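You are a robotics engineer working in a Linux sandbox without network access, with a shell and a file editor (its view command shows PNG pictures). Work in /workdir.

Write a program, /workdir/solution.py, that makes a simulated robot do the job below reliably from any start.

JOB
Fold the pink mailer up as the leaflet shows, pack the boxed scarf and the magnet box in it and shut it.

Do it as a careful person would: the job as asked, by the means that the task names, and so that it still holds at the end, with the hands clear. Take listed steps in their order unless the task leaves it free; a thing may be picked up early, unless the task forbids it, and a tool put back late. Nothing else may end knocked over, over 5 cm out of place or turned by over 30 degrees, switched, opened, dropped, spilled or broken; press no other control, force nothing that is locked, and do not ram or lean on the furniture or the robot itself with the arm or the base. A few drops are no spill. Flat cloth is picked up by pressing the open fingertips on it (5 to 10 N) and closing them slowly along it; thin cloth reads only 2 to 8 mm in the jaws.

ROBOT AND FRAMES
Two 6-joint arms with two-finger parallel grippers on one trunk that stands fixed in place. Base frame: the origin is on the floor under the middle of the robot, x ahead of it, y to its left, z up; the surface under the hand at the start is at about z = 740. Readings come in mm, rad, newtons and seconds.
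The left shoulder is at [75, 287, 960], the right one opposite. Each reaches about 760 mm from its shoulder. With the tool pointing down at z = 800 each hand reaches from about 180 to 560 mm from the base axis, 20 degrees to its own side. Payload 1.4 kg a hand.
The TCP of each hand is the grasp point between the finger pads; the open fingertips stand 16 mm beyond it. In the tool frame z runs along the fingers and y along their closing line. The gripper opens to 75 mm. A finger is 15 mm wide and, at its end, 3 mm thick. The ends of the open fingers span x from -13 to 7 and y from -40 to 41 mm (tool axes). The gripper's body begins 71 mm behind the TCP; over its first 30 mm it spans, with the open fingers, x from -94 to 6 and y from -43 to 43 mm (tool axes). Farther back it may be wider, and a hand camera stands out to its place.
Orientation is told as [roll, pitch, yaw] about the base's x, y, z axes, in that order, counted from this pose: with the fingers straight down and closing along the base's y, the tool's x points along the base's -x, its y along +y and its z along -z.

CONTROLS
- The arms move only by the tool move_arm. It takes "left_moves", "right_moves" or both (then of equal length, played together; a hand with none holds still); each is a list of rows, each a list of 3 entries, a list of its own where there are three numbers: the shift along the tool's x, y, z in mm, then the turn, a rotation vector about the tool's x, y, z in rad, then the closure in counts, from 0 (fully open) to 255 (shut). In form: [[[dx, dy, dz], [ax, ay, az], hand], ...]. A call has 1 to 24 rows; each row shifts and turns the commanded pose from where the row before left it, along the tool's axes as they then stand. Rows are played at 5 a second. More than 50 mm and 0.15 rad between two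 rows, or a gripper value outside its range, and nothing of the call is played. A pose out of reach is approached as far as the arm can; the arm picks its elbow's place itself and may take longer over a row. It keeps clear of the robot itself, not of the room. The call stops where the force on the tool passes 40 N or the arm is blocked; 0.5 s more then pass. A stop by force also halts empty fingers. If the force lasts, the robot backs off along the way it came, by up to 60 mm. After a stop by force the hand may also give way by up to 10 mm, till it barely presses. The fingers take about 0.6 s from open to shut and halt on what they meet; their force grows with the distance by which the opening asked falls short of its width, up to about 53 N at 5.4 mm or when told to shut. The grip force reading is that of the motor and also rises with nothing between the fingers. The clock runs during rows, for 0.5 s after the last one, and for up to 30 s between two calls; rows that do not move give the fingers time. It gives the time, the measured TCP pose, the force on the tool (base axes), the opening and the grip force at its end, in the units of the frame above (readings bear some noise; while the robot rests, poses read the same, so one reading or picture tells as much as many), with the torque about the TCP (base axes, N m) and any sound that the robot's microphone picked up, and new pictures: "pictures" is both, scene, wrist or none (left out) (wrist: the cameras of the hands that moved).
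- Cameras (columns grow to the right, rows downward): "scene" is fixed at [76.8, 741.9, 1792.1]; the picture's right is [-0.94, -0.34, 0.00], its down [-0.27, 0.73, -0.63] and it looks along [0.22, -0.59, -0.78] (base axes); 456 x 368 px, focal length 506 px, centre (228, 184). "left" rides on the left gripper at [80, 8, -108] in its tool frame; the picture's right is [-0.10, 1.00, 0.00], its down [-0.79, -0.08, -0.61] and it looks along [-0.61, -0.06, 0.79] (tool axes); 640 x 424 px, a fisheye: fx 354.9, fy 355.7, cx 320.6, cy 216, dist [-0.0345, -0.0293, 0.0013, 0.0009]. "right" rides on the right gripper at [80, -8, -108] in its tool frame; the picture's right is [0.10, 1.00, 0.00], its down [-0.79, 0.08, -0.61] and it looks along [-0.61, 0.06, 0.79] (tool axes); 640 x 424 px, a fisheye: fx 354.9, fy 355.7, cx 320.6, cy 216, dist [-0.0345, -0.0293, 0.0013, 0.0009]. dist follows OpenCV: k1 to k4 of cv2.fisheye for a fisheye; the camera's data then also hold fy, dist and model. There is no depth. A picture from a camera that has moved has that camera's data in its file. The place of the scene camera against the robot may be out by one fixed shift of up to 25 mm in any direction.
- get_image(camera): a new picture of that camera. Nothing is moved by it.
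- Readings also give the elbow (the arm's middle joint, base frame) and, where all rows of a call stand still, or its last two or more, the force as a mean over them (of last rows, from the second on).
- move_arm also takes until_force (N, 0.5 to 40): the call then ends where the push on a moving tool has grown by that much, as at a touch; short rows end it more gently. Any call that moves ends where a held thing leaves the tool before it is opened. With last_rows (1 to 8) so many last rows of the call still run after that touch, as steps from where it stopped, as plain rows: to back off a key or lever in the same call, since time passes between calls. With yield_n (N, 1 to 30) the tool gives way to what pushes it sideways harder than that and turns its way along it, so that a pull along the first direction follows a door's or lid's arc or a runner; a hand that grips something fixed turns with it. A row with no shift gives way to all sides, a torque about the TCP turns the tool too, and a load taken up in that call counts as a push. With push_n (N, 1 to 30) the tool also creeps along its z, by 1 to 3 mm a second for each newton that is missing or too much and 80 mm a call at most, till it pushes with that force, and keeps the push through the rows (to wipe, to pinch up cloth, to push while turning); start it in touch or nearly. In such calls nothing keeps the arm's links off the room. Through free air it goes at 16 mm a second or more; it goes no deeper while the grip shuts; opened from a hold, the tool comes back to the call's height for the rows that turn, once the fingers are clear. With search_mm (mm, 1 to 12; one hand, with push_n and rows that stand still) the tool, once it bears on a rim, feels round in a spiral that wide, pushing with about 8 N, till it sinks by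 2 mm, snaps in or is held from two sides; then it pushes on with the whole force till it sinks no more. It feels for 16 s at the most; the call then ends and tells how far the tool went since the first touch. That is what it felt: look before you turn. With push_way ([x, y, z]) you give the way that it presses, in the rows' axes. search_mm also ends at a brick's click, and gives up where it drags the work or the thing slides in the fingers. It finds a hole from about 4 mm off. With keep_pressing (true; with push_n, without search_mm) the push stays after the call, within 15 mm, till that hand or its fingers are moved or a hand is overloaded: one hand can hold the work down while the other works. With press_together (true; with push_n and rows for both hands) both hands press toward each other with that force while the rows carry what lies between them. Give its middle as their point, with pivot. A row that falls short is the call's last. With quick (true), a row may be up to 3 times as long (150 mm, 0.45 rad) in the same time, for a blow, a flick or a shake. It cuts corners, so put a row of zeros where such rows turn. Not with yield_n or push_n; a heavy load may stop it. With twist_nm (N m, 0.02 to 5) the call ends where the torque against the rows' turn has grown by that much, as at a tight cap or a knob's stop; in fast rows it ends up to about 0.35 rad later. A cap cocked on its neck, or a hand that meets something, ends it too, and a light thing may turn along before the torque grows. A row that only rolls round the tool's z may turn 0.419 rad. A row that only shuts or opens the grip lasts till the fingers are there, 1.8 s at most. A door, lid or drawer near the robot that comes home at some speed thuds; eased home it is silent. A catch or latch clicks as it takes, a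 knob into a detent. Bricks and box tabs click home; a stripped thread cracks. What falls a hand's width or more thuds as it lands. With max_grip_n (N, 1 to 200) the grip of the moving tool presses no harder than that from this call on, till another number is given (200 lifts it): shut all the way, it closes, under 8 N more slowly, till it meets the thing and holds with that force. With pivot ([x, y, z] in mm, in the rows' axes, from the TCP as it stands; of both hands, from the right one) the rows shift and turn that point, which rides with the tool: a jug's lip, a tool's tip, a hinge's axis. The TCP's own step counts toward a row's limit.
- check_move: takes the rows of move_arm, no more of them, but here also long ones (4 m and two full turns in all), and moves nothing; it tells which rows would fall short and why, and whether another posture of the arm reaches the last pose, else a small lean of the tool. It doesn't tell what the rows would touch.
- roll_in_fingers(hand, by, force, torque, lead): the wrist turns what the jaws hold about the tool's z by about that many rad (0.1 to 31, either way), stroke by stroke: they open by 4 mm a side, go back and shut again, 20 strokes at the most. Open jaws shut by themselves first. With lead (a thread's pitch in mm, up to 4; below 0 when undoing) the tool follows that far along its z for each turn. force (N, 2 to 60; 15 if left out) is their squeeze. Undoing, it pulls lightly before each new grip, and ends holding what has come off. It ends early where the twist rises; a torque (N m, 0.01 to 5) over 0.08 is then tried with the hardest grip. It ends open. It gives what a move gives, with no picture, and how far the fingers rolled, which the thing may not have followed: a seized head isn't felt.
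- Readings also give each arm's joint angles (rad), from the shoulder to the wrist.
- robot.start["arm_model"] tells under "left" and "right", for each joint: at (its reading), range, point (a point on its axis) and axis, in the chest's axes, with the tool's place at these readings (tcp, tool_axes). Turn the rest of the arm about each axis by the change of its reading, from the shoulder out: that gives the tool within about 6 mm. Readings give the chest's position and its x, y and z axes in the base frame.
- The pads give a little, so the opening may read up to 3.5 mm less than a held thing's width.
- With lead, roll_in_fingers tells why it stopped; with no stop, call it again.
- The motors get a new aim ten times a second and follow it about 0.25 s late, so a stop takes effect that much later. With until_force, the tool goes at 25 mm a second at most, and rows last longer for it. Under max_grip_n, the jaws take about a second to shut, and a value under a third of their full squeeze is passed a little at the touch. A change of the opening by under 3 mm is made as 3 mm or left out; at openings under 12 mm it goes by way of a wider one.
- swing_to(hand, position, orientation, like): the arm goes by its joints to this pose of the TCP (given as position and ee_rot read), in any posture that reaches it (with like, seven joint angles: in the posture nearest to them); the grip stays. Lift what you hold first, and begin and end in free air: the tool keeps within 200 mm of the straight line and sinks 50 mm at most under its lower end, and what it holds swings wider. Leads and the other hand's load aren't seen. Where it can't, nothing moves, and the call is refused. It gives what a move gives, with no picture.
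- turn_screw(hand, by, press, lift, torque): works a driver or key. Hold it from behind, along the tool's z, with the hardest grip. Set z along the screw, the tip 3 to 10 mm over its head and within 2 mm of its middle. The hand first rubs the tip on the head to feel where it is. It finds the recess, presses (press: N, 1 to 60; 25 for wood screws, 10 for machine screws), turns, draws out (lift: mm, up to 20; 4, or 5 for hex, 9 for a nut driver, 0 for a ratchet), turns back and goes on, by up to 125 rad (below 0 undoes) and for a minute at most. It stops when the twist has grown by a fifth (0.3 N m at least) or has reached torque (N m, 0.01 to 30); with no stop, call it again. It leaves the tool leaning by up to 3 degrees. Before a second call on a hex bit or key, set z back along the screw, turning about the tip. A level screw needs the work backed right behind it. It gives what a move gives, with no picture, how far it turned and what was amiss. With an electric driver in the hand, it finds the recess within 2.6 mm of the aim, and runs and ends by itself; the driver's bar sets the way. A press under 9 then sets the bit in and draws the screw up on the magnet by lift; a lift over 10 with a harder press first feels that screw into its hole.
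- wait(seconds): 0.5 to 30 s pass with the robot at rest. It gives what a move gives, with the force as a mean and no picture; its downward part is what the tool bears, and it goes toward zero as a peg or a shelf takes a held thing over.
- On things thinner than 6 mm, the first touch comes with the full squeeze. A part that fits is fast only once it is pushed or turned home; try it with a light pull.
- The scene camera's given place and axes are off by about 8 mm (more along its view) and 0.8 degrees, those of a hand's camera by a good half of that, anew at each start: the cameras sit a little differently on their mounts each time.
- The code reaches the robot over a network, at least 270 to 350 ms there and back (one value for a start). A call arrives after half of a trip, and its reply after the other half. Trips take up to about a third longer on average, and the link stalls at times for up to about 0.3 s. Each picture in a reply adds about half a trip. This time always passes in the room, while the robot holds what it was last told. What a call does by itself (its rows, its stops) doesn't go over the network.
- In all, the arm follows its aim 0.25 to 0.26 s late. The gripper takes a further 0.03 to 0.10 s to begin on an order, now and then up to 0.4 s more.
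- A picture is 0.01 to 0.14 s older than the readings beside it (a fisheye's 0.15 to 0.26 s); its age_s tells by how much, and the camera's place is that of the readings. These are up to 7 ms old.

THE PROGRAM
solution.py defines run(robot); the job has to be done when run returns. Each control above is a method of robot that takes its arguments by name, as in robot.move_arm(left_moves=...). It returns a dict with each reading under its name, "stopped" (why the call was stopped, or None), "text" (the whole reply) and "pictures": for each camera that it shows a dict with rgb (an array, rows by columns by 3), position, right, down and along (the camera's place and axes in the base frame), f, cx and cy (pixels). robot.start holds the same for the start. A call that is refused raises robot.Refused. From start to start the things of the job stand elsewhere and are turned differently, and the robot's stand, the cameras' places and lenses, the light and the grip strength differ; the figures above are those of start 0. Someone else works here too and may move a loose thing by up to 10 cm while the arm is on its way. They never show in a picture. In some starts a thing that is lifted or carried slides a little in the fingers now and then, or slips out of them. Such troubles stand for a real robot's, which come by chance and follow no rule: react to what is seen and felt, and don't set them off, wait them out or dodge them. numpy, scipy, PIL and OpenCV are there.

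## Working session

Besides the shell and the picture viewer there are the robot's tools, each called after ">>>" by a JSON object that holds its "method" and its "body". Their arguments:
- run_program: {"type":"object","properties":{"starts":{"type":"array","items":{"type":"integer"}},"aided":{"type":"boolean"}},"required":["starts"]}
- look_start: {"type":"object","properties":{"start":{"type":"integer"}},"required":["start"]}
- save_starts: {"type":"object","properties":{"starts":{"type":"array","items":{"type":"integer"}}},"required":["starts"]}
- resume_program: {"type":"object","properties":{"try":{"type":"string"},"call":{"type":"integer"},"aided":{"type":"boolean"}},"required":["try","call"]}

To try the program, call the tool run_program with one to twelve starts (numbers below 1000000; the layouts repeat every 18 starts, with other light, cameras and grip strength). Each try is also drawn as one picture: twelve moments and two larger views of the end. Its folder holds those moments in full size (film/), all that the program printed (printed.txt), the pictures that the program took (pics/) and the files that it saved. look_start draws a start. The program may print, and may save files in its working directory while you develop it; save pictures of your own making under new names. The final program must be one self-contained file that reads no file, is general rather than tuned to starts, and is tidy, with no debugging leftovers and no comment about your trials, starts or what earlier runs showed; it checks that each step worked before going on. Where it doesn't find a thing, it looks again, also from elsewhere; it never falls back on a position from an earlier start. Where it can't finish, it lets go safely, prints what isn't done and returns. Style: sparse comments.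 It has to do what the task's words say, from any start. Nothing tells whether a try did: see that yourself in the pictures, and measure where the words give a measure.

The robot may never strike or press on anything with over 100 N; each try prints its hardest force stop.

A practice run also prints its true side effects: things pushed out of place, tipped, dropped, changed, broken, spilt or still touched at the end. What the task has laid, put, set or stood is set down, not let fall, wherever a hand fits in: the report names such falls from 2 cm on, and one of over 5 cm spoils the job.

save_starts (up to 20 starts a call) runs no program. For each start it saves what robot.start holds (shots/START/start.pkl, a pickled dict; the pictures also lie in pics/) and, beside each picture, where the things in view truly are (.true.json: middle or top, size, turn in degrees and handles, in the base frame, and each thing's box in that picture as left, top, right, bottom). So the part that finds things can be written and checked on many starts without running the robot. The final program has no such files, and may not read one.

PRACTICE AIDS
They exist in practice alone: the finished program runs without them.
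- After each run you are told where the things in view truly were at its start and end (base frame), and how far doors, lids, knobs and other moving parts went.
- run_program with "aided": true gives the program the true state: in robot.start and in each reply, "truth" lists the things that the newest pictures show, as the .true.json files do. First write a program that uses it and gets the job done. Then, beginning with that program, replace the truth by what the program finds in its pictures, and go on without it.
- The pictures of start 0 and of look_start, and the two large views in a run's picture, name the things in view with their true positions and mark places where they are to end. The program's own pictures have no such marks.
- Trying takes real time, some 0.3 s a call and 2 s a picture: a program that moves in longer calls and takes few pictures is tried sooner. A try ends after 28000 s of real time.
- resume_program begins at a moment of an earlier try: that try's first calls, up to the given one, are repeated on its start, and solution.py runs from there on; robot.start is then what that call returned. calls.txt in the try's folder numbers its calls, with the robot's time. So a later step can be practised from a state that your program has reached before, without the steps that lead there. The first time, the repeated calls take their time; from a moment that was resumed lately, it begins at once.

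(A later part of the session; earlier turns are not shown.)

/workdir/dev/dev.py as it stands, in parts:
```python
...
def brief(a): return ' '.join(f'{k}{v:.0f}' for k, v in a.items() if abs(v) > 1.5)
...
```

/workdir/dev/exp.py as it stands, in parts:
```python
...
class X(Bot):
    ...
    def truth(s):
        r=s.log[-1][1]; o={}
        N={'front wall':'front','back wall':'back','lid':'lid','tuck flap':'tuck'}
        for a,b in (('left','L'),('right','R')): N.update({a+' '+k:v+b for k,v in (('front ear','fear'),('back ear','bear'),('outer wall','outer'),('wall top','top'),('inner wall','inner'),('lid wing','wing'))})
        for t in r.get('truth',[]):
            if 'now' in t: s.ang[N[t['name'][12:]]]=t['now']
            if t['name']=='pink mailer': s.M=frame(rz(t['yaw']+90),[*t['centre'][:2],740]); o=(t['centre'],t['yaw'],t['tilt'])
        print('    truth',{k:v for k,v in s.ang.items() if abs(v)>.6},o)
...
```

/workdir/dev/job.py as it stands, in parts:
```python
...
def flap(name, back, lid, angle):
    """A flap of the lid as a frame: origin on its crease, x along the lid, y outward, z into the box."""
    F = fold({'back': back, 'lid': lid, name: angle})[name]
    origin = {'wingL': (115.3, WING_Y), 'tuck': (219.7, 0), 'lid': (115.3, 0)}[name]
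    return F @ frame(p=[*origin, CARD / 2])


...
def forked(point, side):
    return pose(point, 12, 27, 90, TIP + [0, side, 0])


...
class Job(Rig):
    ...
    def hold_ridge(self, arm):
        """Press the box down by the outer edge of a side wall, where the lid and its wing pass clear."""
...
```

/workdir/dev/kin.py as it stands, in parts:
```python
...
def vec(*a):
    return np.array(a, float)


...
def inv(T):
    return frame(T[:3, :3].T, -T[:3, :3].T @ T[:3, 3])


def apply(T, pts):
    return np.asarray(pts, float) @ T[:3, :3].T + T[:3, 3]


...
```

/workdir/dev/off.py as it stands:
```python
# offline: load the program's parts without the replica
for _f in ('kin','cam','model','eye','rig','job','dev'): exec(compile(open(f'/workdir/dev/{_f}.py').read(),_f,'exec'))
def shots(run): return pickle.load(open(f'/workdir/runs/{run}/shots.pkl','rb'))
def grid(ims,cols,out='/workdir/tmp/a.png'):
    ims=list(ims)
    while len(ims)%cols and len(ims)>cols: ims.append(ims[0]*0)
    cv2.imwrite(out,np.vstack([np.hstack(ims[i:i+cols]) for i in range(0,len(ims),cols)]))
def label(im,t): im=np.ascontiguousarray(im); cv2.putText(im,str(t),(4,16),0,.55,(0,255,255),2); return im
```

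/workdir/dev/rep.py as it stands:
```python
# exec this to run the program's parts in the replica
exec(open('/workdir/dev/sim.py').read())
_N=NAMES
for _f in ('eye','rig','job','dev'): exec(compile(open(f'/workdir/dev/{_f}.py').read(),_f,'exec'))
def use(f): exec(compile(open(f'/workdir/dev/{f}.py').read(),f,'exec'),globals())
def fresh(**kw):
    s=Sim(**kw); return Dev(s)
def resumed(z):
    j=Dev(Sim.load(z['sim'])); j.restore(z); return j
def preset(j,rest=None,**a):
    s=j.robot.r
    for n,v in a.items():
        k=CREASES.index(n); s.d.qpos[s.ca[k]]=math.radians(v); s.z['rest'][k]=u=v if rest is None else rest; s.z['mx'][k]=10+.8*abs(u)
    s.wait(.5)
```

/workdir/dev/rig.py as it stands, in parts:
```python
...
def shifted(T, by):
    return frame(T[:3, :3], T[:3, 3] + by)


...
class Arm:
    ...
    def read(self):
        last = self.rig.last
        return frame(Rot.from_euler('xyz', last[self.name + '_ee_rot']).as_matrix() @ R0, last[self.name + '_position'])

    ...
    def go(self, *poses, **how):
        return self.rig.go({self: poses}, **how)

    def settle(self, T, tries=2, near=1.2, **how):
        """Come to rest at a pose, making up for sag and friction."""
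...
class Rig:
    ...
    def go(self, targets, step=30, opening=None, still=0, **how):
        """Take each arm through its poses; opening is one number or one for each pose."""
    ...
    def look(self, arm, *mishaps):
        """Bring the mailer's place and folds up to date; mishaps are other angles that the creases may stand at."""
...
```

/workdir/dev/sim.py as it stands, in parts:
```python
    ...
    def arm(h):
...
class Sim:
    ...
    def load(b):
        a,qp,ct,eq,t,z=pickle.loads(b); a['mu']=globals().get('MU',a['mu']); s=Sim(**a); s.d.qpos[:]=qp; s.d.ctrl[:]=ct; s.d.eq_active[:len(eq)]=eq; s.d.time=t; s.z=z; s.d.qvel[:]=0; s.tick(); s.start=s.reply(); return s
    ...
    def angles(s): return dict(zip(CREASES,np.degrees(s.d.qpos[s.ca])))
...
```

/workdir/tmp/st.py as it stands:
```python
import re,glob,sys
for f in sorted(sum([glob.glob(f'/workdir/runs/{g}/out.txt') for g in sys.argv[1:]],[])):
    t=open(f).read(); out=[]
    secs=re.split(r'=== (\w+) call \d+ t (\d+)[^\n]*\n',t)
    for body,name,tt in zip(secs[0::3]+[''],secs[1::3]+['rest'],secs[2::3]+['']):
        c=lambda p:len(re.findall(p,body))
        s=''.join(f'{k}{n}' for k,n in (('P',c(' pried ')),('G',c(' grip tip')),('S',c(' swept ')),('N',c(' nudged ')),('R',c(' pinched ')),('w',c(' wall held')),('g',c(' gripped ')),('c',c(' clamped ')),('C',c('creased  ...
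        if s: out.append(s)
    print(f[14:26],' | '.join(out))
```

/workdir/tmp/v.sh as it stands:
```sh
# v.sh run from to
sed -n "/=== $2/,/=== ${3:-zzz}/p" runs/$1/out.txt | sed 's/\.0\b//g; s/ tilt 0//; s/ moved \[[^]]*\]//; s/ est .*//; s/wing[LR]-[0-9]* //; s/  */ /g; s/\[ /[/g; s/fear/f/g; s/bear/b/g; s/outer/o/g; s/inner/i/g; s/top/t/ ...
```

```bash
cd /workdir; W=170 sh tmp/v.sh 044_start41 first_ears | head -50; python tmp/st.py '04[34]_*'
```

```text
=== first_ears call 195 t 385 fR-25 F78 bR-14 fL98 B72 bL89 wingL2
 197 l look 224/244 tip [-16.1 54.3 24.8] fR-25 F79 bR-14 fL94 B72 bL89 wingL2 M [397,-37] 5
 202 r look 316/358 WRONG fL95/87 tip [-9.2 197.1 122.1] fR-25 F79 bR-14 fL87 B72 bL89 wingL2 M [397,-37] 5
 204 r look 148/171 WRONG fL95/87 tip [-97.3 144.6 24.4] fR-25 F79 bR-14 fL87 B72 bL89 wingL2 M [397,-37] 5
 208 r look 144/159 WRONG fL95/86 tip [-25.5 104.7 16.9] fR64 F91 bR-14 fL86 B72 bL89 wingL2 M [397,-37] 5
 214 r swept tip [-44.2 56.3 21.7] o 0 g 41 F [5.4,0.8,-3.7] fR162 F79 bR-14 fL86 B72 bL89 wingL2 M [398,-38] 5
 218 r look 316/396 WRONG fL97/86 F98/77 fR111/96 tip [-3.9 182.6 125.2] fR96 front77 bR-14 fL86 B72 bL89 wingL2 M [398,-38] 5
 220 r nudged tip [41.6 112.1 121.7] o 0 g 40 F [8.5,-0.5,-1.1] fR96 F77 bR-14 fL86 B92 wingR9 bL89 wingL2 lid5 M [398,-38] 4
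 223 r look 302/364 WRONG fL97/86 F97/77 tip [-5.7 183.2 121.5] fR96 front77 bR-14 fL86 B89 bL89 wingL2 M [398,-38] 4
 225 r look 130/141 WRONG fL97/86 F97/77 tip [82. 149.4 33.8] fR96 front77 bR-14 fL86 B89 bL89 wingL2 M [398,-38] 4
 229 r look 110/137 WRONG fL97/86 F96/77 fR105/96 tip [32.7 104.5 21.2] fR96 front77 bR59 fL86 B92 bL89 wingL2 M [398,-38] 4
 234 r swept tip [44.5 56.4 27.3] o 0 g 40 F [-0.4,-1.2,3.9] fR96 F77 bR159 fL86 B70 bL89 wingL2 M [399,-38] 4
 238 r look 328/434 WRONG fL95/85 F92/77 fR106/96 tip [6.3 186.7 116.3] fR96 front77 bR94 fL85 B70 bL89 wingL2 M [399,-39] 4
 240 r nudged tip [48.2 116.8 117.2] o 0 g 41 F [7.9,-0.1,-0.3] fR96 F77 bR94 fL85 B92 wingR5 bL89 wingL2 lid2 M [399,-39] 4
 243 r look 302/371 WRONG fL95/85 F89/77 tip [5.6 189.2 115.8] fR96 front77 bR94 fL85 B89 bL89 wingL2 M [399,-39] 4
 245 r look 160/198 WRONG fL95/85 F89/77 tip [6.7 206. 29.4] fR96 front77 bR94 fL85 B89 bL89 wingL2 M [399,-39] 4
 250 r down tip [0. 196.3 6. ] o 56 g 0 F [3.7,1.5,1.4] fR96 F77 bR94 fL85 B89 bL89 wingL2 M [400,-39] 4
 251 r preloaded tip [0.1 184.6 3.3] o 56.8 g 3 F [-5.3,-8.4,3.2] fR96 F77 bR94 fL85 B89 bL89 wingL2 M [400,-39] 4
 253 r pried tip [4.1 139. 83.7] o 56 g 0 F [1.1,-0.7,-4] fR96 F77 bR94 fL85 B89 bL89 wingL2 M [400,-39] 4
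 255 r look 207/254 WRONG fL91/85 tip [-0. 202.1 93.2] fR96 F77 bR94 fL85 B89 bL89 wingL2 M [400,-39] 4
 257 r look 166/198 WRONG fL91/85 tip [-0.8 202.8 28.5] fR96 F77 bR94 fL85 B89 bL89 wingL2 M [400,-39] 4
 261 r down tip [0.8 195.1 5.8] o 56 g 0 F [2.8,-0.3,4.1] fR96 F77 bR94 fL85 B89 bL89 wingL2 M [400,-39] 4
 262 r preloaded tip [1.1 184.1 2.9] o 56.8 g 3 F [-4.2,-9.8,2.7] fR96 F77 bR94 fL85 B89 bL89 wingL2 M [400,-39] 4
 264 r pried tip [2.6 142.8 82.3] o 56.4 g 1 F [0.4,-2.8,-4] fR96 F77 oR15 tR41 iR15 bR94 fL85 B89 bL89 wingL2 M [400,-39] 4
 266 r look 202/238 WRONG wingL-6/2 tip [-2.1 201.3 93.1] fR96 F77 oR15 tR16 bR94 fL84 B89 bL89 wingL2 M [400,-39] 4
 268 r look 274/308 WRONG bL96/89 tip [-11.8 229.8 19. ] fR96 F77 tR16 bR94 fL84 B89 bL89 wingL2 M [401,-40] 4
 271 r roll tip [-15. 103.1 74.4] o 64.4 g 0 F [-2.8,-2,2.3] fR96 F77 oR85 tR35 iR6 bR94 fL84 B89 bL89 wingL2 M [403,-38] 5
 272 r look 178/210 tip [-17.6 108.5 73.3] fR96 F77 oR85 tR35 iR6 bR94 fL84 B89 bL89 wingL2 M [403,-38] 5
 273 r roll tip [-4.6 76.3 14. ] o 30 g 1 F [-1.4,-0.7,2.5] fR89 F78 oR89 tR56 iR103 bR92 fL84 B88 bL89 wingL2 M [403,-38] 5
 ! 274 stped in row 9 (right hand): the held thing left the tool; the commanded pose is now the measured one
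 276 r roll tip [-5.8 84.1 18.9] o 12 g 4 F [1.6,-0.7,-2.7] fR90 F80 oR90 tR55 iR121 bR90 fL68 B88 bL89 wingL2 M [403,-39] 5
 277 r pinched tip [-5.7 85.5 18.6] o 8.4 g 34 F [0.8,-0.6,0.3] fR90 F80 oR90 tR58 iR122 bR90 fL67 B88 bL89 wingL2 M [403,-39] 5
 278 r slid 12 tip [-6.4 84.8 17.7] o 8.4 g 34 F [2.8,0.9,6.2] fR90 F80 oR90 tR59 iR120 bR90 fL66 B88 bL89 wingL2 M [403,-39] 5
 279 r slid 20 tip [-5.8 85.8 16.5] o 8.4 g 34 F [0.2,-0.3,13.8] fR90 F80 oR90 tR60 iR120 bR90 fL65 B88 bL89 wingL2 M [403,-39] 5
 280 r slid 26 tip [-5.9 86.2 14.8] o 8.4 g 34 F [-6,-2.6,27.4] fR90 F80 oR90 tR60 iR119 bR90 fL65 B88 bL89 wingL2 M [403,-39] 5
 285 r look 137/144 WRONG iR61/72 fL84/65 tR48/35 tip [-27.3 78.2 79.1] fR89 F80 oR52 tR35 iR72 bR90 fL65 B88 bL89 wingL2 M [403,-39] 5
 288 r roll tip [-8.6 75.3 11.5] o 30.8 g 0 F [0.6,0.7,1.6] fR89 F80 oR89 tR51 iR108 bR90 fL65 B88 bL89 wingL2 M [403,-39] 5
 289 r roll tip [-8.5 81.5 20. ] o 13.2 g 1 F [3.7,1.5,-5.4] fR90 F80 oR90 tR55 iR119 bR90 fL65 B88 bL89 wingL2 M [403,-39] 5
 290 r pinched tip [-8.8 83.2 20. ] o 8.8 g 17 F [4.2,3.2,-4.4] fR90 F80 oR90 tR59 iR120 bR90 fL64 B88 bL89 wingL2 M [403,-39] 5
 291 r slid 12 tip [-8.9 84.5 17.3] o 8.8 g 18 F [0.1,0.3,11.5] fR90 F80 oR90 tR60 iR119 bR90 fL64 B88 bL89 wingL2 M [403,-39] 5
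 292 r slid 20 tip [-8.5 85.1 14.8] o 8.8 g 19 F [-1.1,-0.4,15.2] fR90 F81 oR90 tR61 iR119 bR90 fL64 B88 bL89 wingL2 M [404,-39] 5
 293 r slid 26 tip [-7.1 85.3 8. ] o 8.8 g 20 F [-5,-2.9,22.6] fR90 F81 oR90 tR63 iR117 bR90 fL64 B88 bL89 wingL2 M [404,-39] 5
 298 r look 145/152 WRONG fL85/64 iR61/72 tR48/35 tip [-28.5 77.5 83. ] fR89 F81 oR52 tR35 iR72 bR90 fL64 B88 bL89 wingL2 M [404,-39] 5
 302 r roll tip [-7.1 73.6 11.5] o 30.4 g 0 F [-3.8,-1.9,2.5] fR89 F81 oR89 tR52 iR106 bR91 fL63 B88 bL89 wingL2 M [404,-39] 5
 303 r roll tip [-5.7 82.3 19.8] o 12 g 0 F [0.3,2.1,-5.7] fR90 F81 oR90 tR56 iR119 bR90 fL63 B88 bL89 wingL2 M [404,-39] 5
 304 r pinched tip [-5.6 83.3 19.8] o 8.4 g 32 F [-2.4,0.3,0] fR90 F81 oR90 tR58 iR121 bR90 fL63 B88 bL89 wingL2 M [404,-39] 5
 305 r slid 12 tip [-6.4 85.1 18.1] o 8.4 g 32 F [-0.2,2.4,8.9] fR90 F81 oR90 tR60 iR120 bR90 fL62 B88 bL89 wingL2 M [404,-39] 5
 306 r slid 20 tip [-6.2 85.2 17.3] o 8.4 g 32 F [0.2,2.3,12.1] fR90 F81 oR90 tR61 iR119 bR90 fL62 B88 bL89 wingL2 M [404,-40] 5
 307 r slid 26 tip [-6.8 85.6 15.1] o 8.4 g 32 F [-6.9,-1.8,27.6] fR90 F81 oR90 tR62 iR118 bR90 fL62 B88 bL89 wingL2 M [404,-40] 5
 312 r look 146/146 WRONG fL86/62 iR61/72 tR48/35 tip [-28.6 77.9 82.8] fR89 F81 oR52 tR35 iR72 bR90 fL62 B88 bL89 wingL2 M [404,-40] 5
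043_start20/ P1G1 | P1G2 | S2 | P1S2N3R1 | P1S1N1R1w1 | w1g1 | g1 | w2c2C2T1 | H1
043_start22/ P2G1!3 | P1G2 | S2N1 | P1S2N4R1 | P1S1R1w1 | w1g1 | g1 | w2c2C2T1 | H1
043_start23/ P1G1 | P1G2!1 | S2N1 | P1S2N4R2 | P1S1R1w1 | w1g1 | g1 | w2c2C2T1 | H1
043_start24/ P1G1 | P1G2x1!2 | S2 | P1S2N4R1 | P1S1N1R1w1 | w1g1x2
043_start25/ P1G1 | P1G2 | S2 | P1S2N4R1 | P1S1N1R1w1!1 | w1g1 | g1 | w2c2C2T1 | H1
043_start26/ P3G1!3 | P1G2!1 | S2N1 | P1S2N4R1 | P1S1N1R1w1 | w1g1 | g1 | w2c2C2T1 | H1
043_start29/ P1G1 | P1G2!2 | S2N1 | P3S2N4R1 | P1S1N1R1w1 | w1g2x1 | g1 | w6c3C2T1x5 | H1
043_start30/ P1G1 | P1G2 | S2 | P3S2N4R1 | P1S1R1w1 | g1 | g1 | w2c2C2T1 | H1
043_start32/ x5
043_start33/ P1G1 | P1G2 | S2 | P1S2N4R1 | P1R1w1!1 | w1g1 | g1 | w2c2C2T1 | H1
043_start34/ P1G1 | P1G2 | S2 | P3S2N3R1 | P1S1R1w1 | w1g1 | g1 | w2c2C2T1 | H1
043_start35/ P1G1 | P1G2!1 | S2 | P1S2N4R1 | P2S1R1w1 | g1 | g1 | w2c2C2T1 | H1
044_start24/ P1G1 | P1G2 | S2 | P2S2N4R1 | P1S1N1R1w1 | w1g1 | g1 | w2c2C2T1 | H1
044_start32/ P1G1 | P1G2!1 | S2 | P2S2N4R1 | P1S1N1R1w1 | w1
044_start36/ P2G1!3 | P1G2!1 | S2N1 | P1S13N9R5x14!2
044_start37/ P1G1 | P1G2!2 | S2N1 | P3S2N4R1 | P1S1N1R1w1 | w1g1 | g1x1 | w2c2C2T1 | H1
044_start39/ x6
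044_start41/ P1G1!1 | P1G2 | S2N1 | P2S11N6R5x13!7
044_start45/ P1G1 | P1G2 | S2N1 | P3S2N3R1 | P1S1R1w1 | w1g1 | g1 | w2c2C2T1 | H1
044_start46/ P1G1 | P1G2 | S2 | P3S2N4R1 | P1S1R2w1 | w1g1 | g1 | w2c2C2T1 | H1
044_start47/ P1G1 | P1G2 | S2 | P5S2N4R1 | P1S1N1R1w1 | w1g1x1 | g1 | w2c2C2T1 | H1
044_start48/ P1G1 | P1G2!3 | S2 | P3S2N4R1 | P1S1R1w1 | g1 | g1 | w2c2C2T1 | H1
044_start49/ P1G1 | P1G2 | S2N1 | P2S2N3R2 | P1S1R1w1 | w1g1 | g1x1 | w2c2C2T1 | H1
044_start52/ P1G1 | P1G2 | S2 | P1S2N4R1 | P2S1R1w1!1 | w1g1 | g1 | w2c2C2T1 | H1
```

```bash
cd /workdir; for r in 24 32 37; do W=150 sh tmp/v.sh 044_start$r first_side second_side | grep -B1 -A1 nudged; done; cat tmp/l.sh; sh tmp/l.sh 044_start46 fold_flaps | head -40
```

```text
 322 r look 272/310 WRONG tL85/90 F82/88 tip [3.4 191.5 119.5] fR92 front88 bR92 fL90 B89 oL90 tL90 bL90 iL90 M [416,17] -2
 324 r nudged tip [-56.2 72.6 42.7] o 0 g 41 F [-7.7,-1.7,3] fR92 F89 bR92 fL90 B89 oL90 tL91 bL90 iL90 M [419,17] -1
 327 r look 280/308 WRONG tL85/91 tip [-2.3 193.1 118.4] fR92 F89 bR92 fL90 B89 oL90 tL91 bL90 iL90 M [420,17] -1
 327 l look 265/316 WRONG F81/88 tip [1.1 191. 122.3] iR92 oR90 tR88 fR90 fL95 bR90 bL92 front88 B88 M [407,-27] -2
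 329 l nudged tip [-58.3 70.7 43.8] o 0 g 42 F [-7.2,0.6,2.9] iR92 oR90 tR88 fR90 fL95 bR90 bL92 F90 B88 M [410,-28] -3
 332 l look 308/353 tip [-2.7 190.6 119.9] iR92 oR90 tR88 fR90 fL95 bR90 bL92 F90 B88 M [410,-28] -3
 344 r look 264/297 WRONG F81/88 tip [4.2 191.6 120.1] fL90 fR91 front88 oL90 tL87 iL93 bL90 B89 bR90 M [413,17] -2
 346 r nudged tip [-56.4 73.1 45.6] o 0 g 42 F [-6.1,-0.5,3.5] fL90 fR91 F90 oL90 tL87 iL93 bL90 B89 bR90 M [415,18] -1
 349 r look 332/349 tip [-3.2 192.8 119.8] fL90 fR91 F90 oL90 tL87 iL93 bL90 B89 bR90 M [416,18] -1
# l.sh run from to : compact, without side-wall angles
sed -n "/=== $2/,/=== ${3:-zzz}/p" runs/$1/out.txt | sed 's/\.0\b//g; s/ tilt 0//; s/ moved \[[^]]*\]//; s/\(outer\|top\|inner\|fear\|bear\)[LR]-\?[0-9\/]* //g; s/  */ /g; s/\[ /[/g; s/front\(89\|90\) //; s/front/F/; s/back/B/; s/wing/w/g; s/tuck\([0-9-]\)/t\1/g; s/, /,/g; s/ est \[/ e[/; s/; the commanded.*//; s/(the readings.*//; s/the force on the tool passed its limit//' | cut -c1-${W:-170}
=== fold_flaps call 589 t 1125 B90 wR94 wL96 lid-10 t51
 592 l look 272/310 WRONG tip [-16.4 86.5 84.2] B90 wR94 wL96 lid-10 t51 M [392,3] -1 e[401. 3.] -1
 600 l ridge tip [-10.2 87.9 61.2] o 5 g 0 F [-1.8,4.9,21.5] B90 wR94 wL96 lid-10 t51 M [392,3] -1
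 602 r look 117/130 WRONG tip [61. 13.4 222.4] B90 wR94 wL96 lid-10 t51 M [392,3] -1 e[403. -1.] -0
 606 r fork -2 82 off [2.6 -2.5 0.4] tip [43.9 -34.5 180.5] o 42.1 g 0 F [7.7,3.9,4.3] B90 wR94 wL96 lid-12 t94 M [392,2] -1
 609 r fork 44 90 off [-0.1 0.2 -1.2] tip [-22.8 -31.8 116.6] o 48.6 g 0 F [-4.8,-4,-0.3] B90 wR94 wL96 lid-5 t73 M [393,2] -1
 613 r fork 49 113 off [0.6 -1. -1.2] tip [-12.9 -33. 98.9] o 48.6 g 0 F [2.6,4.6,0.1] B90 wR94 wL96 lid-6 t69 M [393,2] -1
 614 l look 120/202 WRONG lid43/-6 t108/69 tip [-8.6 88. 62.8] B90 wR94 wL96 lid-6 t69 M [393,2] -1 e[402. 0.] -1
 618 r fork 49 113 off [0.5 -0.5 -0.6] tip [-10.1 -32.5 99.6] o 48.6 g 0 F [-0.6,-1.1,-1.5] B90 wR94 wL96 lid-6 t66 M [393,1] -1
 619 l look 132/218 WRONG lid45/-6 t108/66 tip [-8.7 87.8 62.7] B90 wR94 wL96 lid-6 t66 M [393,1] -1 e[402. 0.] -1
 621 r fork 49 113 off [-0.7 0.3 -0. ] tip [-9.1 -31.7 100.1] o 48.6 g 0 F [-4.1,-4.2,0.6] B90 wR94 wL96 lid-6 t65 M [393,1] -1
 622 l look 126/210 WRONG lid46/-6 t108/65 B84/90 tip [-8.7 87.8 62.6] back90 wR94 wL96 lid-6 t65 M [393,1] -1 e[402. -0.] -1
 624 r fork 49 113 off [-0.2 -0. 0.7] tip [-7.6 -32. 100.8] o 48.6 g 0 F [-2.2,-0.9,-0.2] B90 wR94 wL96 lid-7 t64 M [393,1] -1
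 628 r fork 58 113 off [-1. 0.3 -0.5] tip [-9.9 -31.7 87.3] o 51.5 g 0 F [-2.8,-4.1,1.1] B90 wR94 wL96 lid-6 t64 M [393,0] -1
 631 r fork 69 106 off [-0.3 -0.4 -0.9] tip [-16. -32.4 79.3] o 48.6 g 0 F [1.6,0.2,0.6] B90 wR94 wL96 lid-5 t64 M [394,0] -1
 633 r lowered tip [-64. 0. 60.4] o 64.1 g 0 F [4.6,3.4,-1.6] B90 wR94 wL96 lid-5 t64 M [394,0] -1
 635 r home tip [-67.4 2.1 30.4] o 64.1 g 0 F [1.1,-0.2,2.5] B90 wR94 wL96 lid-5 t64 M [394,0] -1
 646 r look 154/231 WRONG tip [1.3 188.9 115.5] B90 wR94 wL96 lid-5 t64 M [394,-1] -1 e[398. -3.] -1
=== shut call 648 t 1240 B90 wR94 wL96 lid-5 t64
```

```bash
cd /workdir; sh tmp/l.sh 044_start45 fold_flaps | head -24; cat dev/pics.py; python dev/pics.py 044_start46 "[602,606,609,612]" ov
```

```text
=== fold_flaps call 572 t 1079 B91 wL92 wR96 lid-13 t48
 575 r look 237/274 WRONG tip [-14.6 96.7 82.6] B91 wL92 wR96 lid-13 t48 M [403,5] -1 e[399. 7.] 0
 582 r ridge tip [-8.9 88.8 62.5] o 4.8 g 0 F [-1.5,-5.6,23.5] B91 wL92 wR96 lid-13 t48 M [403,5] 0
 584 l look 136/174 WRONG tip [61.8 19.7 240. ] B91 wL92 wR96 lid-13 t48 M [404,6] 0 e[402. 4.] 0
 588 l fork -3 82 off [2.9 -1.4 3.2] tip [46.8 -33.4 184.1] o 42 g 0 F [5.3,-3.4,4.5] B91 wL92 wR96 lid-5 t79 M [404,6] 0
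 592 l fork 44 90 off [-2.8 0.5 -0.3] tip [-25.6 -31.5 117.6] o 48.3 g 1 F [-2.4,1.5,4.8] B91 wL92 wR96 lid47 t88 M [404,7] 0
 596 l fork 49 113 off [-0.9 0.5 -1.4] tip [-14.3 -31.5 98.7] o 48.3 g 1 F [-6,4,3.4] B90 wL92 wR96 lid54 t118 M [404,7] 0
 597 r look 109/156 WRONG tip [-7.1 89.3 63. ] B90 wL92 wR96 lid54 t119 M [404,7] 0 e[399. 11.] 1
 601 l fork 49 113 off [3.6 -2. 1.9] tip [-9.8 -34. 102. ] o 48.1 g 1 F [0.3,-4,-0.9] B90 wL92 wR96 lid45 t119 M [405,7] -1
 602 r look 122/168 WRONG tip [-7.3 89.2 62.8] B90 wL92 wR96 lid45 t119 M [405,8] -1 e[400. 12.] 1
 607 l fork 58 113 off [4.5 -1.9 1.6] tip [-10.4 -33.9 89.4] o 51.7 g 2 F [-1.2,0,6] B90 wL92 wR96 lid51 t122 M [405,8] -1
 612 l fork 69 106 off [4.6 -2. 0.9] tip [-17.1 -34. 81.1] o 48.3 g 4 F [3.9,-4,3.3] B91 wL92 wR96 lid63 t123 M [405,8] -1
 614 l lowered tip [-58.1 -3.3 64.7] o 64.7 g 1 F [5.2,-3.6,1.7] B91 wL92 wR96 lid85 t94 M [404,10] 0
 616 l home tip [-64.1 2.4 55.4] o 64.5 g 1 F [3.7,-2.8,3.9] B91 wL92 wR96 lid92 t88 M [404,10] 0
 626 l look 165/216 WRONG lid85/91 tip [0.2 189.9 120.4] B91 wL92 wR96 lid91 t88 M [405,10] 0 e[399. 15.] 2
=== shut call 628 t 1186 B91 wL92 wR96 lid91 t88
# python dev/pics.py run "[n,...]" [overlay]: sheet of saved shots
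import sys
exec(open('/workdir/dev/off.py').read())
Z=pickle.load(open(f'/workdir/runs/{sys.argv[1]}/shots.pkl','rb')); want=eval(sys.argv[2]); ims=[]
for z in Z:
    if z['n'] in want:
        im=np.ascontiguousarray(z['pic']['rgb'][...,::-1])
        if len(sys.argv)>3 and 'fit' in z: im=cv2.resize(overlay(View(z['pic']),z['fit']['camera'],z['fit']['angles']),(640,424),interpolation=cv2.INTER_AREA)
        cv2.putText(im,f"{z['n']} {z['arm']} {z.get('note','')[:20]}",(5,20),0,.7,(0,255,255),2); ims.append(cv2.resize(im,(480,318),interpolation=cv2.INTER_AREA))
while len(ims)%3: ims.append(ims[0]*0)
cv2.imwrite('/workdir/tmp/a.png',np.vstack([np.hstack(ims[i:i+3]) for i in range(0,len(ims),3)]))
```

View /workdir/tmp/a.png

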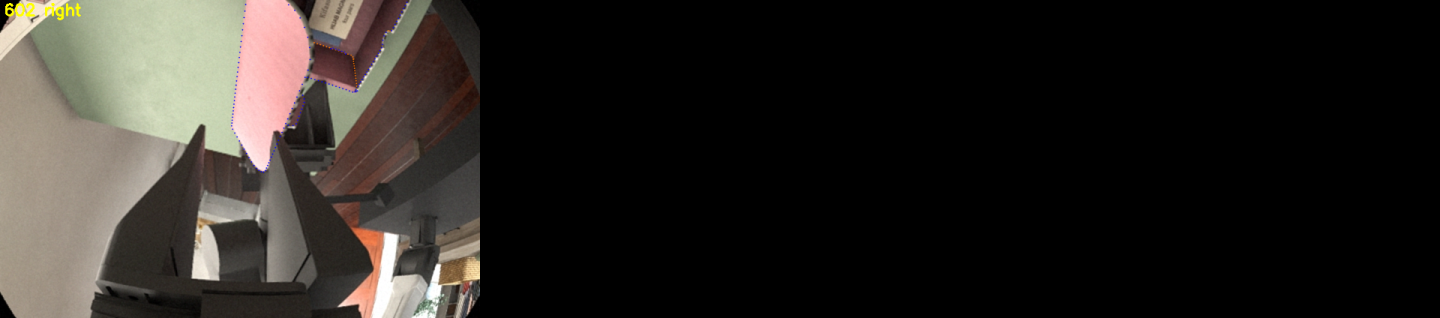

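```bash
cd /workdir; for f in runs/04[34]_*/out.txt; do echo -n "${f:5:11} "; sed -n '/=== fold_flaps/,$p' $f | grep -A2 -m1 "ridge tip" | tail -2 | sed 's/\(outer\|top\|inner\|fear\|bear\|wing\|back\|front\)[LR]*-\?[0-9\/]* //g; s/  */ /g; s/\[ /[/g; s/ tilt 0//; s/ o .* F / F /; s/ tip \[[^]]*\] F/ F/' | tr '\n' '|' | cut -c1-230; echo; done | grep look
```

```text
043_start20  513 r look 127/136 WRONG tip [62.2 10.3 227.3] moved [-1.9 -4.8 -5.5] lid-10 tuck47 M [396.0, 10.0] -1 est [397. -3.] -1| 517 r fork -2 82 off [2.3 -0.7 3.1] F [6.3, 3.9, 4.1] lid3 tuck75 M [396.0, 9.0] -1|
043_start22  561 r look 118/131 WRONG tip [61.9 10.5 217.5] moved [2.4 -3.5 -5.3] lid-9 tuck46 M [400.0, -5.0] -2 est [402. -6.] 0| 565 r fork -1 82 off [2.4 -0.8 2.5] F [5.9, 4.0, 3.9] lid4 tuck73 M [400.0, -5.0] -2|
043_start23  579 r look 122/149 WRONG tip [67.3 15.6 219.4] moved [1.5 -1.2 -6.5] lid-13 tuck53 M [402.0, 5.0] 0 est [402. 1.] 0| 583 r fork -4 82 off [2.5 -1.8 2.3] F [7.4, 5.0, 3.1] lid-6 tuck83 M [403.0, 5.0] 0|
043_start25  534 r look 106/132 WRONG tip [62.2 12.2 218.8] moved [4.1 -3.8 -9.2] lid-9 tuck47 M [399.0, -6.0] -2 est [400. -6.] -1| 538 r fork 1 82 off [1.7 -1.1 2.9] F [6.7, 3.3, 3.9] lid6 tuck70 M [399.0, -6.0] -2|
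043_start26  547 r look 131/160 WRONG tip [70. 14.8 222. ] moved [0.5 -3.1 -7.2] lid-12 tuck49 M [400.0, 3.0] 1 est [401. -4.] 1| 551 r fork -4 82 off [3.9 -0.6 3.3] F [7.6, 3.9, 4.4] lid-2 tuck75 M [400.0, 3.0] 1|
043_start29  656 r look 146/168 WRONG tip [95.6 33. 239.5] moved [22.9 13.5 11.9] lid-11 tuck46 M [413.0, -13.0] -2 est [406. -8.] -0| 659 r fork -3 82 off [2.8 -0.6 3.1] F [6.5, 2.4, 4.5] lid-2 tuck80 M [413.0, -14.0] -2|
043_start30  542 r look 112/150 WRONG tip [68.6 11.3 221.5] moved [3.4 -1.4 -3.6] lid-11 tuck48 M [395.0, 4.0] 1 est [400. -7.] 1| 546 r fork -3 82 off [3.6 -2.3 4. ] F [7.5, 4.1, 4.3] lid-2 tuck75 M [395.0, 4.0] 1|
043_start33  515 l look 130/154 WRONG tip [70.6 17.2 233.5] moved [-0.7 0. 5.2] lid-13 tuck51 M [403.0, 11.0] 1 est [399. 9.] 0| 519 l fork -5 82 off [2.4 -0.9 1. ] F [6.2, -4.8, 3.8] lid-5 tuck82 M [403.0, 12.0] 1|
043_start34  572 r look 132/152 WRONG tip [70.7 20.2 235.1] moved [2.7 2. 6.1] lid-12 tuck50 M [396.0, -12.0] 1 est [398. -15.] -0| 576 r fork -3 82 off [4. -1. 2.7] F [5.7, 3.7, 4.5] tuck72 M [396.0, -12.0] 1|
043_start35  544 l look 142/174 WRONG tip [67. 15.4 226.5] moved [-1.6 0.2 -1.2] lid-13 tuck49 M [394.0, 0.0] 2 est [400. 1.] 1| 548 l fork -4 82 off [2.6 -1.4 4.2] F [7.4, -3.9, 4.6] tuck69 M [394.0, 1.0] 2|
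044_start24  567 l look 124/142 WRONG tip [69.6 15.6 237.2] moved [0.6 0.2 3.4] lid-13 tuck50 M [399.0, 11.0] 1 est [399. 8.] 0| 571 l fork -4 82 off [4.2 -2.5 4.7] F [5.7, -4.6, 5.1] lid-5 tuck76 M [399.0, 12.0] 1|
044_start37  600 l look 152/182 WRONG tip [64.4 17.1 226.3] moved [-6.4 3.1 -0.4] lid-14 tuck52 M [393.0, -5.0] 1 est [403. -4.] 0| 604 l fork -6 82 off [4.1 -1.4 4.8] F [7.8, -5.0, 4.3] lid-5 tuck73 M [393.0, -4.0] 1|
044_start45  584 l look 136/174 WRONG tip [61.8 19.7 240. ] moved [-3.4 5.5 9.1] lid-13 tuck48 M [404.0, 6.0] 0 est [402. 4.] 0| 588 l fork -3 82 off [2.9 -1.4 3.2] F [5.3, -3.4, 4.5] lid-5 tuck79 M [404.0, 6.0] 0|
044_start46  602 r look 117/130 WRONG tip [61. 13.4 222.4] moved [1.6 -4.4 -6.7] lid-10 tuck51 M [392.0, 3.0] -1 est [403. -1.] -0| 606 r fork -2 82 off [2.6 -2.5 0.4] F [7.7, 3.9, 4.3] lid-12 tuck94 M [392.0, 2.0] -1|
044_start47  587 r look 134/146 WRONG tip [72.7 22.4 238.9] moved [6. 4.2 8.4] lid-12 tuck51 M [409.0, -12.0] -1 est [407. -8.] -1| 591 r fork -3 82 off [3. -1.4 2.9] F [7.5, 3.3, 3.4] lid-6 tuck81 M [409.0, -12.0] -1|
044_start48  590 r look 130/134 WRONG tip [70. 18.9 220.9] moved [5. 2.3 -1.1] lid-11 tuck50 M [402.0, -13.0] -1 est [401. -9.] 1| 594 r fork -3 82 off [0.9 -0.9 -0.3] F [6.9, 3.7, 4.2] tuck81 M [403.0, -14.0] -1|
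044_start49  607 l look 140/151 WRONG tip [68.6 22.9 233.6] moved [0.9 4.8 11.8] lid-11 tuck53 M [421.0, 11.0] 1 est [409. 7.] 1| 611 l fork -3 82 off [2.3 0.6 3. ] F [7.2, -2.8, 3.5] lid-4 tuck82 M [421.0, 11.0] 1|
044_start52  554 r look 124/161 WRONG tip [67.9 13.8 221.8] moved [-0.7 -0.7 -6.9] lid-12 tuck50 M [403.0, 9.0] 0 est [401. -4.] -1| 558 r fork -4 82 off [3.2 -1.9 3.4] F [6.5, 4.4, 4.4] lid-4 tuck78 M [403.0, 9.0] 0|
```

```bash
cd /workdir; cat dev/var.py dev/f2.sh; cat tmp/slip.py; sed -n 1,80p dev/sim.py
```

```text
# python dev/var.py script from until tags [override ...]: replica runs, two at a time; the last override's states are kept with SAVE=1
import sys,io,contextlib,os,re
os.environ['OMP_NUM_THREADS']=os.environ['OPENBLAS_NUM_THREADS']='1'
exec(open('/workdir/dev/rep.py').read()); use(sys.argv[1])
CASES=dict(a=dict(at=(381,-130),mu=(.8,.45),mp=1.3,seed=0),b=dict(at=(481,20),mu=(.8,.45),mp=1.3,seed=1),c=dict(at=(331,-80),mu=(1.1,.45),mp=1.0,seed=2),d=dict(at=(381,70),mu=(.9,.35),mp=1.15,seed=3),
  e=dict(at=(431,-30),mu=(1.,.55),mp=1.4,seed=4),f=dict(at=(431,20),mu=(.8,.4),mp=1.1,seed=5),g=dict(at=(481,-80),mu=(1.,.45),mp=1.2,seed=6),h=dict(at=(431,-130),mu=(.9,.5),mp=1.2,seed=7))
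frm,until,tags=sys.argv[2:5]; overs=sys.argv[5:] or ['']
def one(t):
    tag,over=t; buf=io.StringIO()
    with contextlib.redirect_stdout(buf):
        exec(over,globals()); np.set_printoptions(precision=1, suppress=True, linewidth=170)
        j=fresh(**CASES[tag]) if frm=='-' else resumed(pickle.load(open(f'/workdir/tmp/st_{tag}_{frm}.pkl','rb')))
        if 'PRE' in globals(): PRE(j)
        try: body(j,until)
        except Trouble as e: print('=== TROUBLE',e,[f.name for f in traceback.extract_tb(e.__traceback__)][3:],brief(j.robot.truth)); print('   hits',' '.join(f'{k}={v[0]:.0f}@{v[1]}' for k, v in j.robot.r.hits.items()))
        except Exception: print('=== '+traceback.format_exc(limit=-3))
    if over==overs[-1]:
        if os.environ.get('SAVE','1')=='1':
            for z in j.states: pickle.dump(z,open(f'/workdir/tmp/st_{tag}_{z["done"]}.pkl','wb'))
        pickle.dump((j.robot.r.dump(),j.robot.r.film),open(f'/workdir/tmp/film_{tag}.pkl','wb'))
    open(f'/workdir/tmp/{tag}.txt','w').write(buf.getvalue())
    keep=os.environ.get('SHOW','===|hits|!')
    return '\n'.join(tag+' '+l[:int(os.environ.get('W',230))] for l in buf.getvalue().split('\n') if re.search(keep,l) and l.strip()!='hits')
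import multiprocessing as mp
with mp.get_context('fork').Pool(2,maxtasksperchild=1) as P:
    jobs=[(t,o) for o in overs for t in tags]
    for (t,o),r in zip(jobs,P.imap(one,jobs,1)):
        if t==tags[0] and o: print('##',o[:150])
        print(r,flush=True)
sed 's/\(outer\|top\|inner\|fear\|bear\)[LR]-\?[0-9\/]* *//g; s/front\(89\|90\) //; s/back\(89\|90\) //; s/ tilt 0//; s/ moved \[[^]]*\]//; s/  */ /g; s/\[ /[/g; s/wing/w/g; s/tuck\([0-9-]\)/t\1/g; s/[^ ]*=[0-2]@[0-9]* *//g; s/, /,/g'
COUNT=[0]
def SLIP(j,arm,name):
    COUNT[0]+=1
    if COUNT[0] in PLAN:
        dy,dz,pitch=PLAN[COUNT[0]]; r=j.robot.r; b=r.m.body(name); a=r.m.jnt_qposadr[b.jntadr[0]]
        T=r.body(name); H=r.body(arm.name)@inv(pose((0,0,0),0,12,90)); H=frame(H[:3,:3],T[:3,3])
        U=H@frame(rx(pitch),(0,dy,dz))@inv(H)@T
        if LATE: j.late=(a,H,dy,dz,pitch); return
        r.d.qpos[a:a+3]=U[:3,3]/1e3; r.d.qpos[a+3:a+7]=np.roll(Rot.from_matrix(U[:3,:3]).as_quat(),1)
LATE=False
# my own rough replica of the cell, for designing motions
import mujoco, copy, pickle
from scipy.spatial import ConvexHull
exec(''.join(open('/workdir/dev/'+f+'.py').read() for f in ('kin','cam','model')))
KP=vec(300,300,300,28,18,12); DEAD=np.radians([.08,.25,.2,.55,.55,.5])
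NAMES={'front':'front wall','back':'back wall','lid':'lid','tuck':'tuck flap'}
for a,b in (('left','L'),('right','R')): NAMES.update({v+b:a+' '+k for k,v in (('front ear','fear'),('back ear','bear'),('outer wall','outer'),('wall top','top'),('inner wall','inner'),('lid wing','wing'))})
LEN={'front':170,'back':170,'lid':155,'tuck':144,'fear':55,'bear':55,'outer':110,'top':103,'inner':102,'wing':95}
def S(v,k=1e-3): return ' '.join('%.6g'%(x*k) for x in np.ravel(v))
def finger_hulls(s):
    sec=[(14.5,-3,7.5,1.6),(12.5,-6,9,2.4),(-15,-36,9,6),(-36,-60,9,13),(-50,-96,9,21),(-57,-96,9,22)]
    out=[]
    for grp in (sec[:3],sec[2:4],sec[3:]):
        out.append([(x,s*y,z) for z,a,b,t in grp for x in (a,b) for y in (0,t)])
    return out
def build(M,items,mu):
    asset='';n=[0]
    def mesh(P,**kw):
        nonlocal asset; n[0]+=1; asset+=f'<mesh name="m{n[0]}" vertex="{S(P)}"/>'
        return f'<geom type="mesh" mesh="m{n[0]}" '+' '.join(f'{k}="{v}"' for k,v in kw.items())+'/>'
    def panel(name):
        par,at,axis,ol=PANELS[name]; ol=np.array(ol,float)[:,:2]
        heavy=2 if name in('floor','lid','back') else 20 if 'ear' in name else 8
        x=f'<body name="{name}" gravcomp="{1-1/heavy}"'+(f' pos="{S(M[:3,3])}" euler="0 0 {math.atan2(M[1,0],M[0,0])}"><freejoint/>' if par is None else '>')
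        if par: x+=f'<joint name="{name}" pos="{S([*at,CARD/2])}" axis="{axis[0]} {axis[1]} 0" armature="1e-4" damping="8e-3" range="-2 3.08" frictionloss=".01" solimpfriction="0.999 0.9999 0.001" solreffriction="0.003 1"/>'
        x+=mesh([(*p,z) for p in ol for z in (0,CARD)],name=name,density=190*heavy,contype=1,conaffinity=15,rgba='1 .6 .7 1')
        return x+''.join(panel(k) for k in CREASES if PANELS[k][0]==name)+'</body>'
    def arm(h):
        s=SIDE[h]; ct=2 if s>0 else 4; ca=15-ct
        J=lambda i,ax:f'<joint name="{h}{i}" axis="{ax}" frictionloss="{KP[i]*DEAD[i]}" damping="{KP[i]*.06}" armature="{.05 if i<3 else .01}" solimpfriction="0.99 0.999 0.001" solreffriction="0.004 1"/>'
        G=lambda t,nm:f'<geom name="{h}_{nm}" {t} contype="{ct}" conaffinity="{ca}" density="400" rgba=".3 .3 .3 1"/>'
        cap=lambda a,b,r,nm:G(f'type="capsule" fromto="{S([*a,*b])}" size="{r/1e3}"',nm)
        box=lambda a,b,nm:G(f'type="box" pos="{S((vec(*a)+b)/2)}" size="{S((vec(*b)-a)/2)}"',nm)
        B=lambda p,e='':f'<body pos="{S(p)}" gravcomp="1" {e}>'
        x=B([60,300*s,960])+J(0,'0 0 1')+'<inertial pos="0 0 0" mass=".5" diaginertia=".001 .001 .001"/>'
        x+=B([20,0,0])+J(1,'0 1 0')+cap([0,0,30],[0,0,264],32,'upper')
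        x+=B([0,0,264])+J(2,'0 1 0')+cap([0,0,0],[245,0,60],30,'fore')
        x+=B([245,0,60])+J(3,'0 1 0')+cap([0,0,0],[0,0,35],30,'w1')+G(f'type="cylinder" fromto="{S([74,0,33,74,0,89])}" size=".035"','w2')+box([0,-30,25],[74,30,45],'w3')
        x+=B([74,0,0])+J(4,'0 0 1')+J(5,'1 0 0')+'<inertial pos="0 0 0" mass=".2" diaginertia=".0002 .0002 .0002"/>'
        x+=B(ry(90)@[44,0,166.3],f'euler="0 {math.pi/2} 0" name="{h}"')
        x+=G(f'type="cylinder" fromto="{S([-44,0,-87,-44,0,-198])}" size=".029"','motor')+box([-93,-45,-94],[6,45,-69],'rail')
        x+=cap([-20,0,-120],[70,8*s,-120],4,'stalk')+box([63,8*s-18,-132],[96,8*s+18,-102],'cam')
        for k in (1,-1):
            x+=f'<body gravcomp="1"><joint name="{h}f{k}" type="slide" axis="0 {k} 0" range="0 .0375" damping="60" armature=".5"/>'
            for i,H in enumerate(finger_hulls(k)): x+=mesh(H,name=f'{h}_fing{k}_{i}',contype=ct,conaffinity=ca,friction=f'{mu[0]} .003 .0001',condim=4,density=500,rgba='.2 .2 .2 1')
            for i,(a,b) in enumerate([(-2,13),(6.5,13),(-9,5),(7.5,5),(-18,-5),(7.5,-5),(-30,-20),(7.5,-20),(-1,-5)]): x+=f'<geom name="{h}_fing{k}_0p{i}" type="sphere" size=".001" pos="{S([a,k*.8,b])}" contype="{ct}" conaffinity="1" friction="{mu[0]} .003 .0001" density="1"/>'
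            x+='</body>'
        return x+'</body>'*6
    w=f'<geom name="table" type="box" pos="{S([M[0,3]-140+400,0,720])}" size=".4 .8 .02" contype="8" conaffinity="7" rgba=".6 .75 .6 1"/>'
    w+='<geom name="slab" type="box" pos=".0575 0 .8625" size=".1175 .43 .0275" contype="8" conaffinity="7" rgba=".2 .2 .2 1"/>'
    w+=f'<geom name="leaflet" type="box" pos="{S([M[0,3]+310+80,M[1,3],740+120])}" euler="0 .55 0" size=".003 .21 .135" contype="8" conaffinity="7" rgba=".9 .9 .8 1"/>'
    w+=panel('floor')+arm('left')+arm('right')
    for nm,(p,yaw,size,col) in items.items():
        w+=f'<body name="{nm}" pos="{S([*p,740+size[2]/2])}" euler="0 0 {math.radians(yaw)}"><freejoint/><geom name="{nm}" type="box" size="{S(size,5e-4)}" mass=".04" contype="1" conaffinity="15" rgba="{col} 1"/></body>'
    act=''.join(f'<position joint="{h}{i}" kp="{KP[i]}"/>' for h in SIDE for i in range(6))+''.join(f'<position joint="{h}f1" kp="40000" forcerange="-106 106"/>' for h in SIDE)
    eq=''.join(f'<joint joint1="{h}f1" joint2="{h}f-1" solref=".003 1"/>' for h in SIDE)
    eq+=''.join(f'<joint name="k{n}" joint1="{n}" polycoef="{math.pi/2} 0 0 0 0" active="false" solref=".01 1"/>' for n in CREASES if n[:-1] in('outer','top','inner'))
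    eq+=''.join(f'<joint name="k{n}" joint1="{n}" polycoef="{math.radians(89.5)} 0 0 0 0" active="false" solref=".02 1"/>' for n in ('front','back'))
    ex=''.join(f'<exclude body1="outer{k}" body2="inner{k}"/>' for k in 'LR')
    return mujoco.MjModel.from_xml_string(f'<mujoco><compiler angle="radian"/><option timestep=".001" integrator="implicitfast" cone="elliptic" impratio="10"><flag multiccd="enable"/></option><default><geom friction="{mu[1]} .002 .0001" solref=".004 1" solimp=".99 .999 .001"/></default><asset>{asset}</asset><worldbody>{w}</worldbody><actuator>{act}</actuator><equality>{eq}</equality><contact>{ex}</contact></mujoco>')
def q2m(h,q): s=SIDE[h]; return vec(-s*q[0],q[1],q[2]-math.pi/2,q[3],s*(q[4]-math.pi/2),-s*q[5])
def m2q(h,m): s=SIDE[h]; return vec(-s*m[0],m[1],m[2]+math.pi/2,m[3],s*m[4]+math.pi/2,-s*m[5])
def jacob(h,q):
    T=links(h,q)[-1]; J=np.zeros((6,6))
    for i in range(6):
        U=links(h,q+np.eye(6)[i]*1e-5)[-1]; J[:3,i]=(U[:3,3]-T[:3,3])/1e-2; D=U[:3,:3]@T[:3,:3].T; J[3:,i]=vec(D[2,1],D[0,2],D[1,0])/1e-5
    return J
class Sim:
    class Refused(Exception): pass
    rev=45
    def __init__(s,at=(431,20),seed=0,mp=.5,mu=(1.2,.45),off=1.5,yaw=0):
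        s.args=dict(at=at,seed=seed,mp=mp,mu=mu,off=off,yaw=yaw)
        s.rng=r=np.random.default_rng(seed); M=frame(rz(yaw),[*at,740]); at=vec(*at)
        s.items={'boxed scarf':(at+[r.uniform(25,80),r.uniform(325,370)],r.uniform(-118,-60),(120,54,18),'.5 .6 .9'),'magnet box':(at+[r.uniform(27,70),-320],r.uniform(-110,-70),(72,46,16),'.9 .85 .7')}
        s.m=m=build(M,s.items,mu); s.d=d=mujoco.MjData(m)
        s.adr={h:m.joint(h+'0').qposadr[0] for h in SIDE}
        s.cj=[m.joint(n).id for n in CREASES]; s.ca=m.jnt_qposadr[s.cj]
        s.Mp=mp*1e-3*np.array([LEN[n.rstrip('LR')] for n in CREASES])*r.uniform(.96,1.04,16)
        s.z=z=dict(mx=np.zeros(16),rest=np.zeros(16),off={h:np.radians(r.normal(size=6)*off) for h in SIDE},cmd={},g={h:0 for h in SIDE},keep={},lim={h:200 for h in SIDE})
        for h,p in (('left',[262,75,1008]),('right',[285,-174,1007])):
```

```bash
cd /workdir; cat dev/rep.py; cat > tmp/fk.py <<'E'
import sys,io,contextlib,os,re
os.environ['OMP_NUM_THREADS']=os.environ['OPENBLAS_NUM_THREADS']='1'
exec(open('/workdir/dev/rep.py').read()); use('x9')
j=resumed(pickle.load(open(f'/workdir/tmp/st_{sys.argv[1]}_fold_flaps.pkl','rb')))
with contextlib.redirect_stdout(io.StringIO()): j.hold_ridge(j.lead.other)
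print(brief(j.robot.truth))
def trial(t):
    (dx,dz),name=t; arm=j.lead; self=j; near,mk=VAR[name]; log=[]
    def fork(lid, tuck, off=(0, 0, 0)):
        P = apply(flap('tuck', 89, lid, tuck), (np.interp(lid, *near), -32, -1.5))
        L = flap('lid', 89, 0, lid)
        opening = np.clip((apply(inv(L), P)[2] + 1.5) / -(L[:3, 2] @ forked(P, 0)[:3, 1]), 30, 72)
        return forked(P + off+vec(dx,0,dz), -opening / 2), opening
    def bring(A, B):
        poses, openings = zip(*[fork(*k) for k in np.linspace(A, B, 6)])
        arm.go(*poses, opening=openings, step=6)
        if B[0] > 30: arm.settle(poses[-1], 2, near=2)
        log.append(f"{j.robot.truth['lid']:.0f}/{j.robot.truth['tuck']:.0f}")
    with contextlib.redirect_stdout(io.StringIO()):
        T, opening = fork(self.angles['lid'], self.angles['tuck'], (0, 0, 25))
        arm.go(shifted(T, (0, 130, 25)), shifted(T, (0, 50, 0)), opening=opening, still=2)
        self.look(arm)
        lid, first = self.angles['lid'], self.angles['tuck']
        arm.go(T); arm.settle(fork(lid, first, (0, 0, 7))[0], 1)
        path=mk(lid,first)
        for A, B in zip(path, path[1:]): bring(A, B)
    return f'{name} {dx},{dz}: '+' '.join(log)
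VAR=dict(old=(((56,69),(40,27)),lambda l,f:[(l,f),(l+8,82),(44,90)]),
 n28=(((15,44,56,69),(28,40,40,27)),lambda l,f:[(l,f),(l+8,82),(44,90)]),
 n28b=(((15,44,56,69),(28,40,40,27)),lambda l,f:[(l,f),(l+18,72),(44,90)]),
 n20=(((15,44,56,69),(20,40,40,27)),lambda l,f:[(l,f),(l+18,72),(44,90)]))
exec(os.environ.get('X',''))
import multiprocessing as mp
jobs=[(b,n) for n in sys.argv[2].split(',') for b in eval(sys.argv[3])]
with mp.get_context('fork').Pool(2,maxtasksperchild=1) as P:
    for r in P.imap(trial,jobs,1): print(r,flush=True)
E
time python tmp/fk.py a old,n28,n28b,n20 "[(0,0),(-8,-8),(-8,8),(8,-8),(8,8)]"
```

```text
# exec this to run the program's parts in the replica
exec(open('/workdir/dev/sim.py').read())
_N=NAMES
for _f in ('eye','rig','job','dev'): exec(compile(open(f'/workdir/dev/{_f}.py').read(),_f,'exec'))
def use(f): exec(compile(open(f'/workdir/dev/{f}.py').read(),f,'exec'),globals())
def fresh(**kw):
    s=Sim(**kw); return Dev(s)
def resumed(z):
    j=Dev(Sim.load(z['sim'])); j.restore(z); return j
def preset(j,rest=None,**a):
    s=j.robot.r
    for n,v in a.items():
        k=CREASES.index(n); s.d.qpos[s.ca[k]]=math.radians(v); s.z['rest'][k]=u=v if rest is None else rest; s.z['mx'][k]=10+.8*abs(u)
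    s.wait(.5)
front89 back89 lid-10 tuck52 fearL90 bearL90 outerL90 topL90 innerL90 wingL95 fearR90 bearR90 outerR90 topR90 innerR90 wingR93
old 0,0: -3/77 46/87
old -8,-8: -6/96 3/89
old -8,8: -3/73 45/75
old 8,-8: -2/82 55/96
old 8,8: -6/69 38/93
n28 0,0: -3/71 52/77
n28 -8,-8: 3/85 58/68
n28 -8,8: -4/69 43/74
n28 8,-8: -4/66 65/69
n28 8,8: -6/62 45/86
n28b 0,0: 6/66 51/80
n28b -8,-8: 14/73 57/70
n28b -8,8: 5/63 43/76
n28b 8,-8: 7/68 63/77
n28b 8,8: -0/65 41/92
n20 0,0: 6/61 55/72
n20 -8,-8: 15/69 60/63
n20 -8,8: 5/60 45/72
n20 8,-8: 7/53 69/53
n20 8,8: -1/61 45/87
real	0m53.467s
user	1m42.586s
sys	0m0.298s
```

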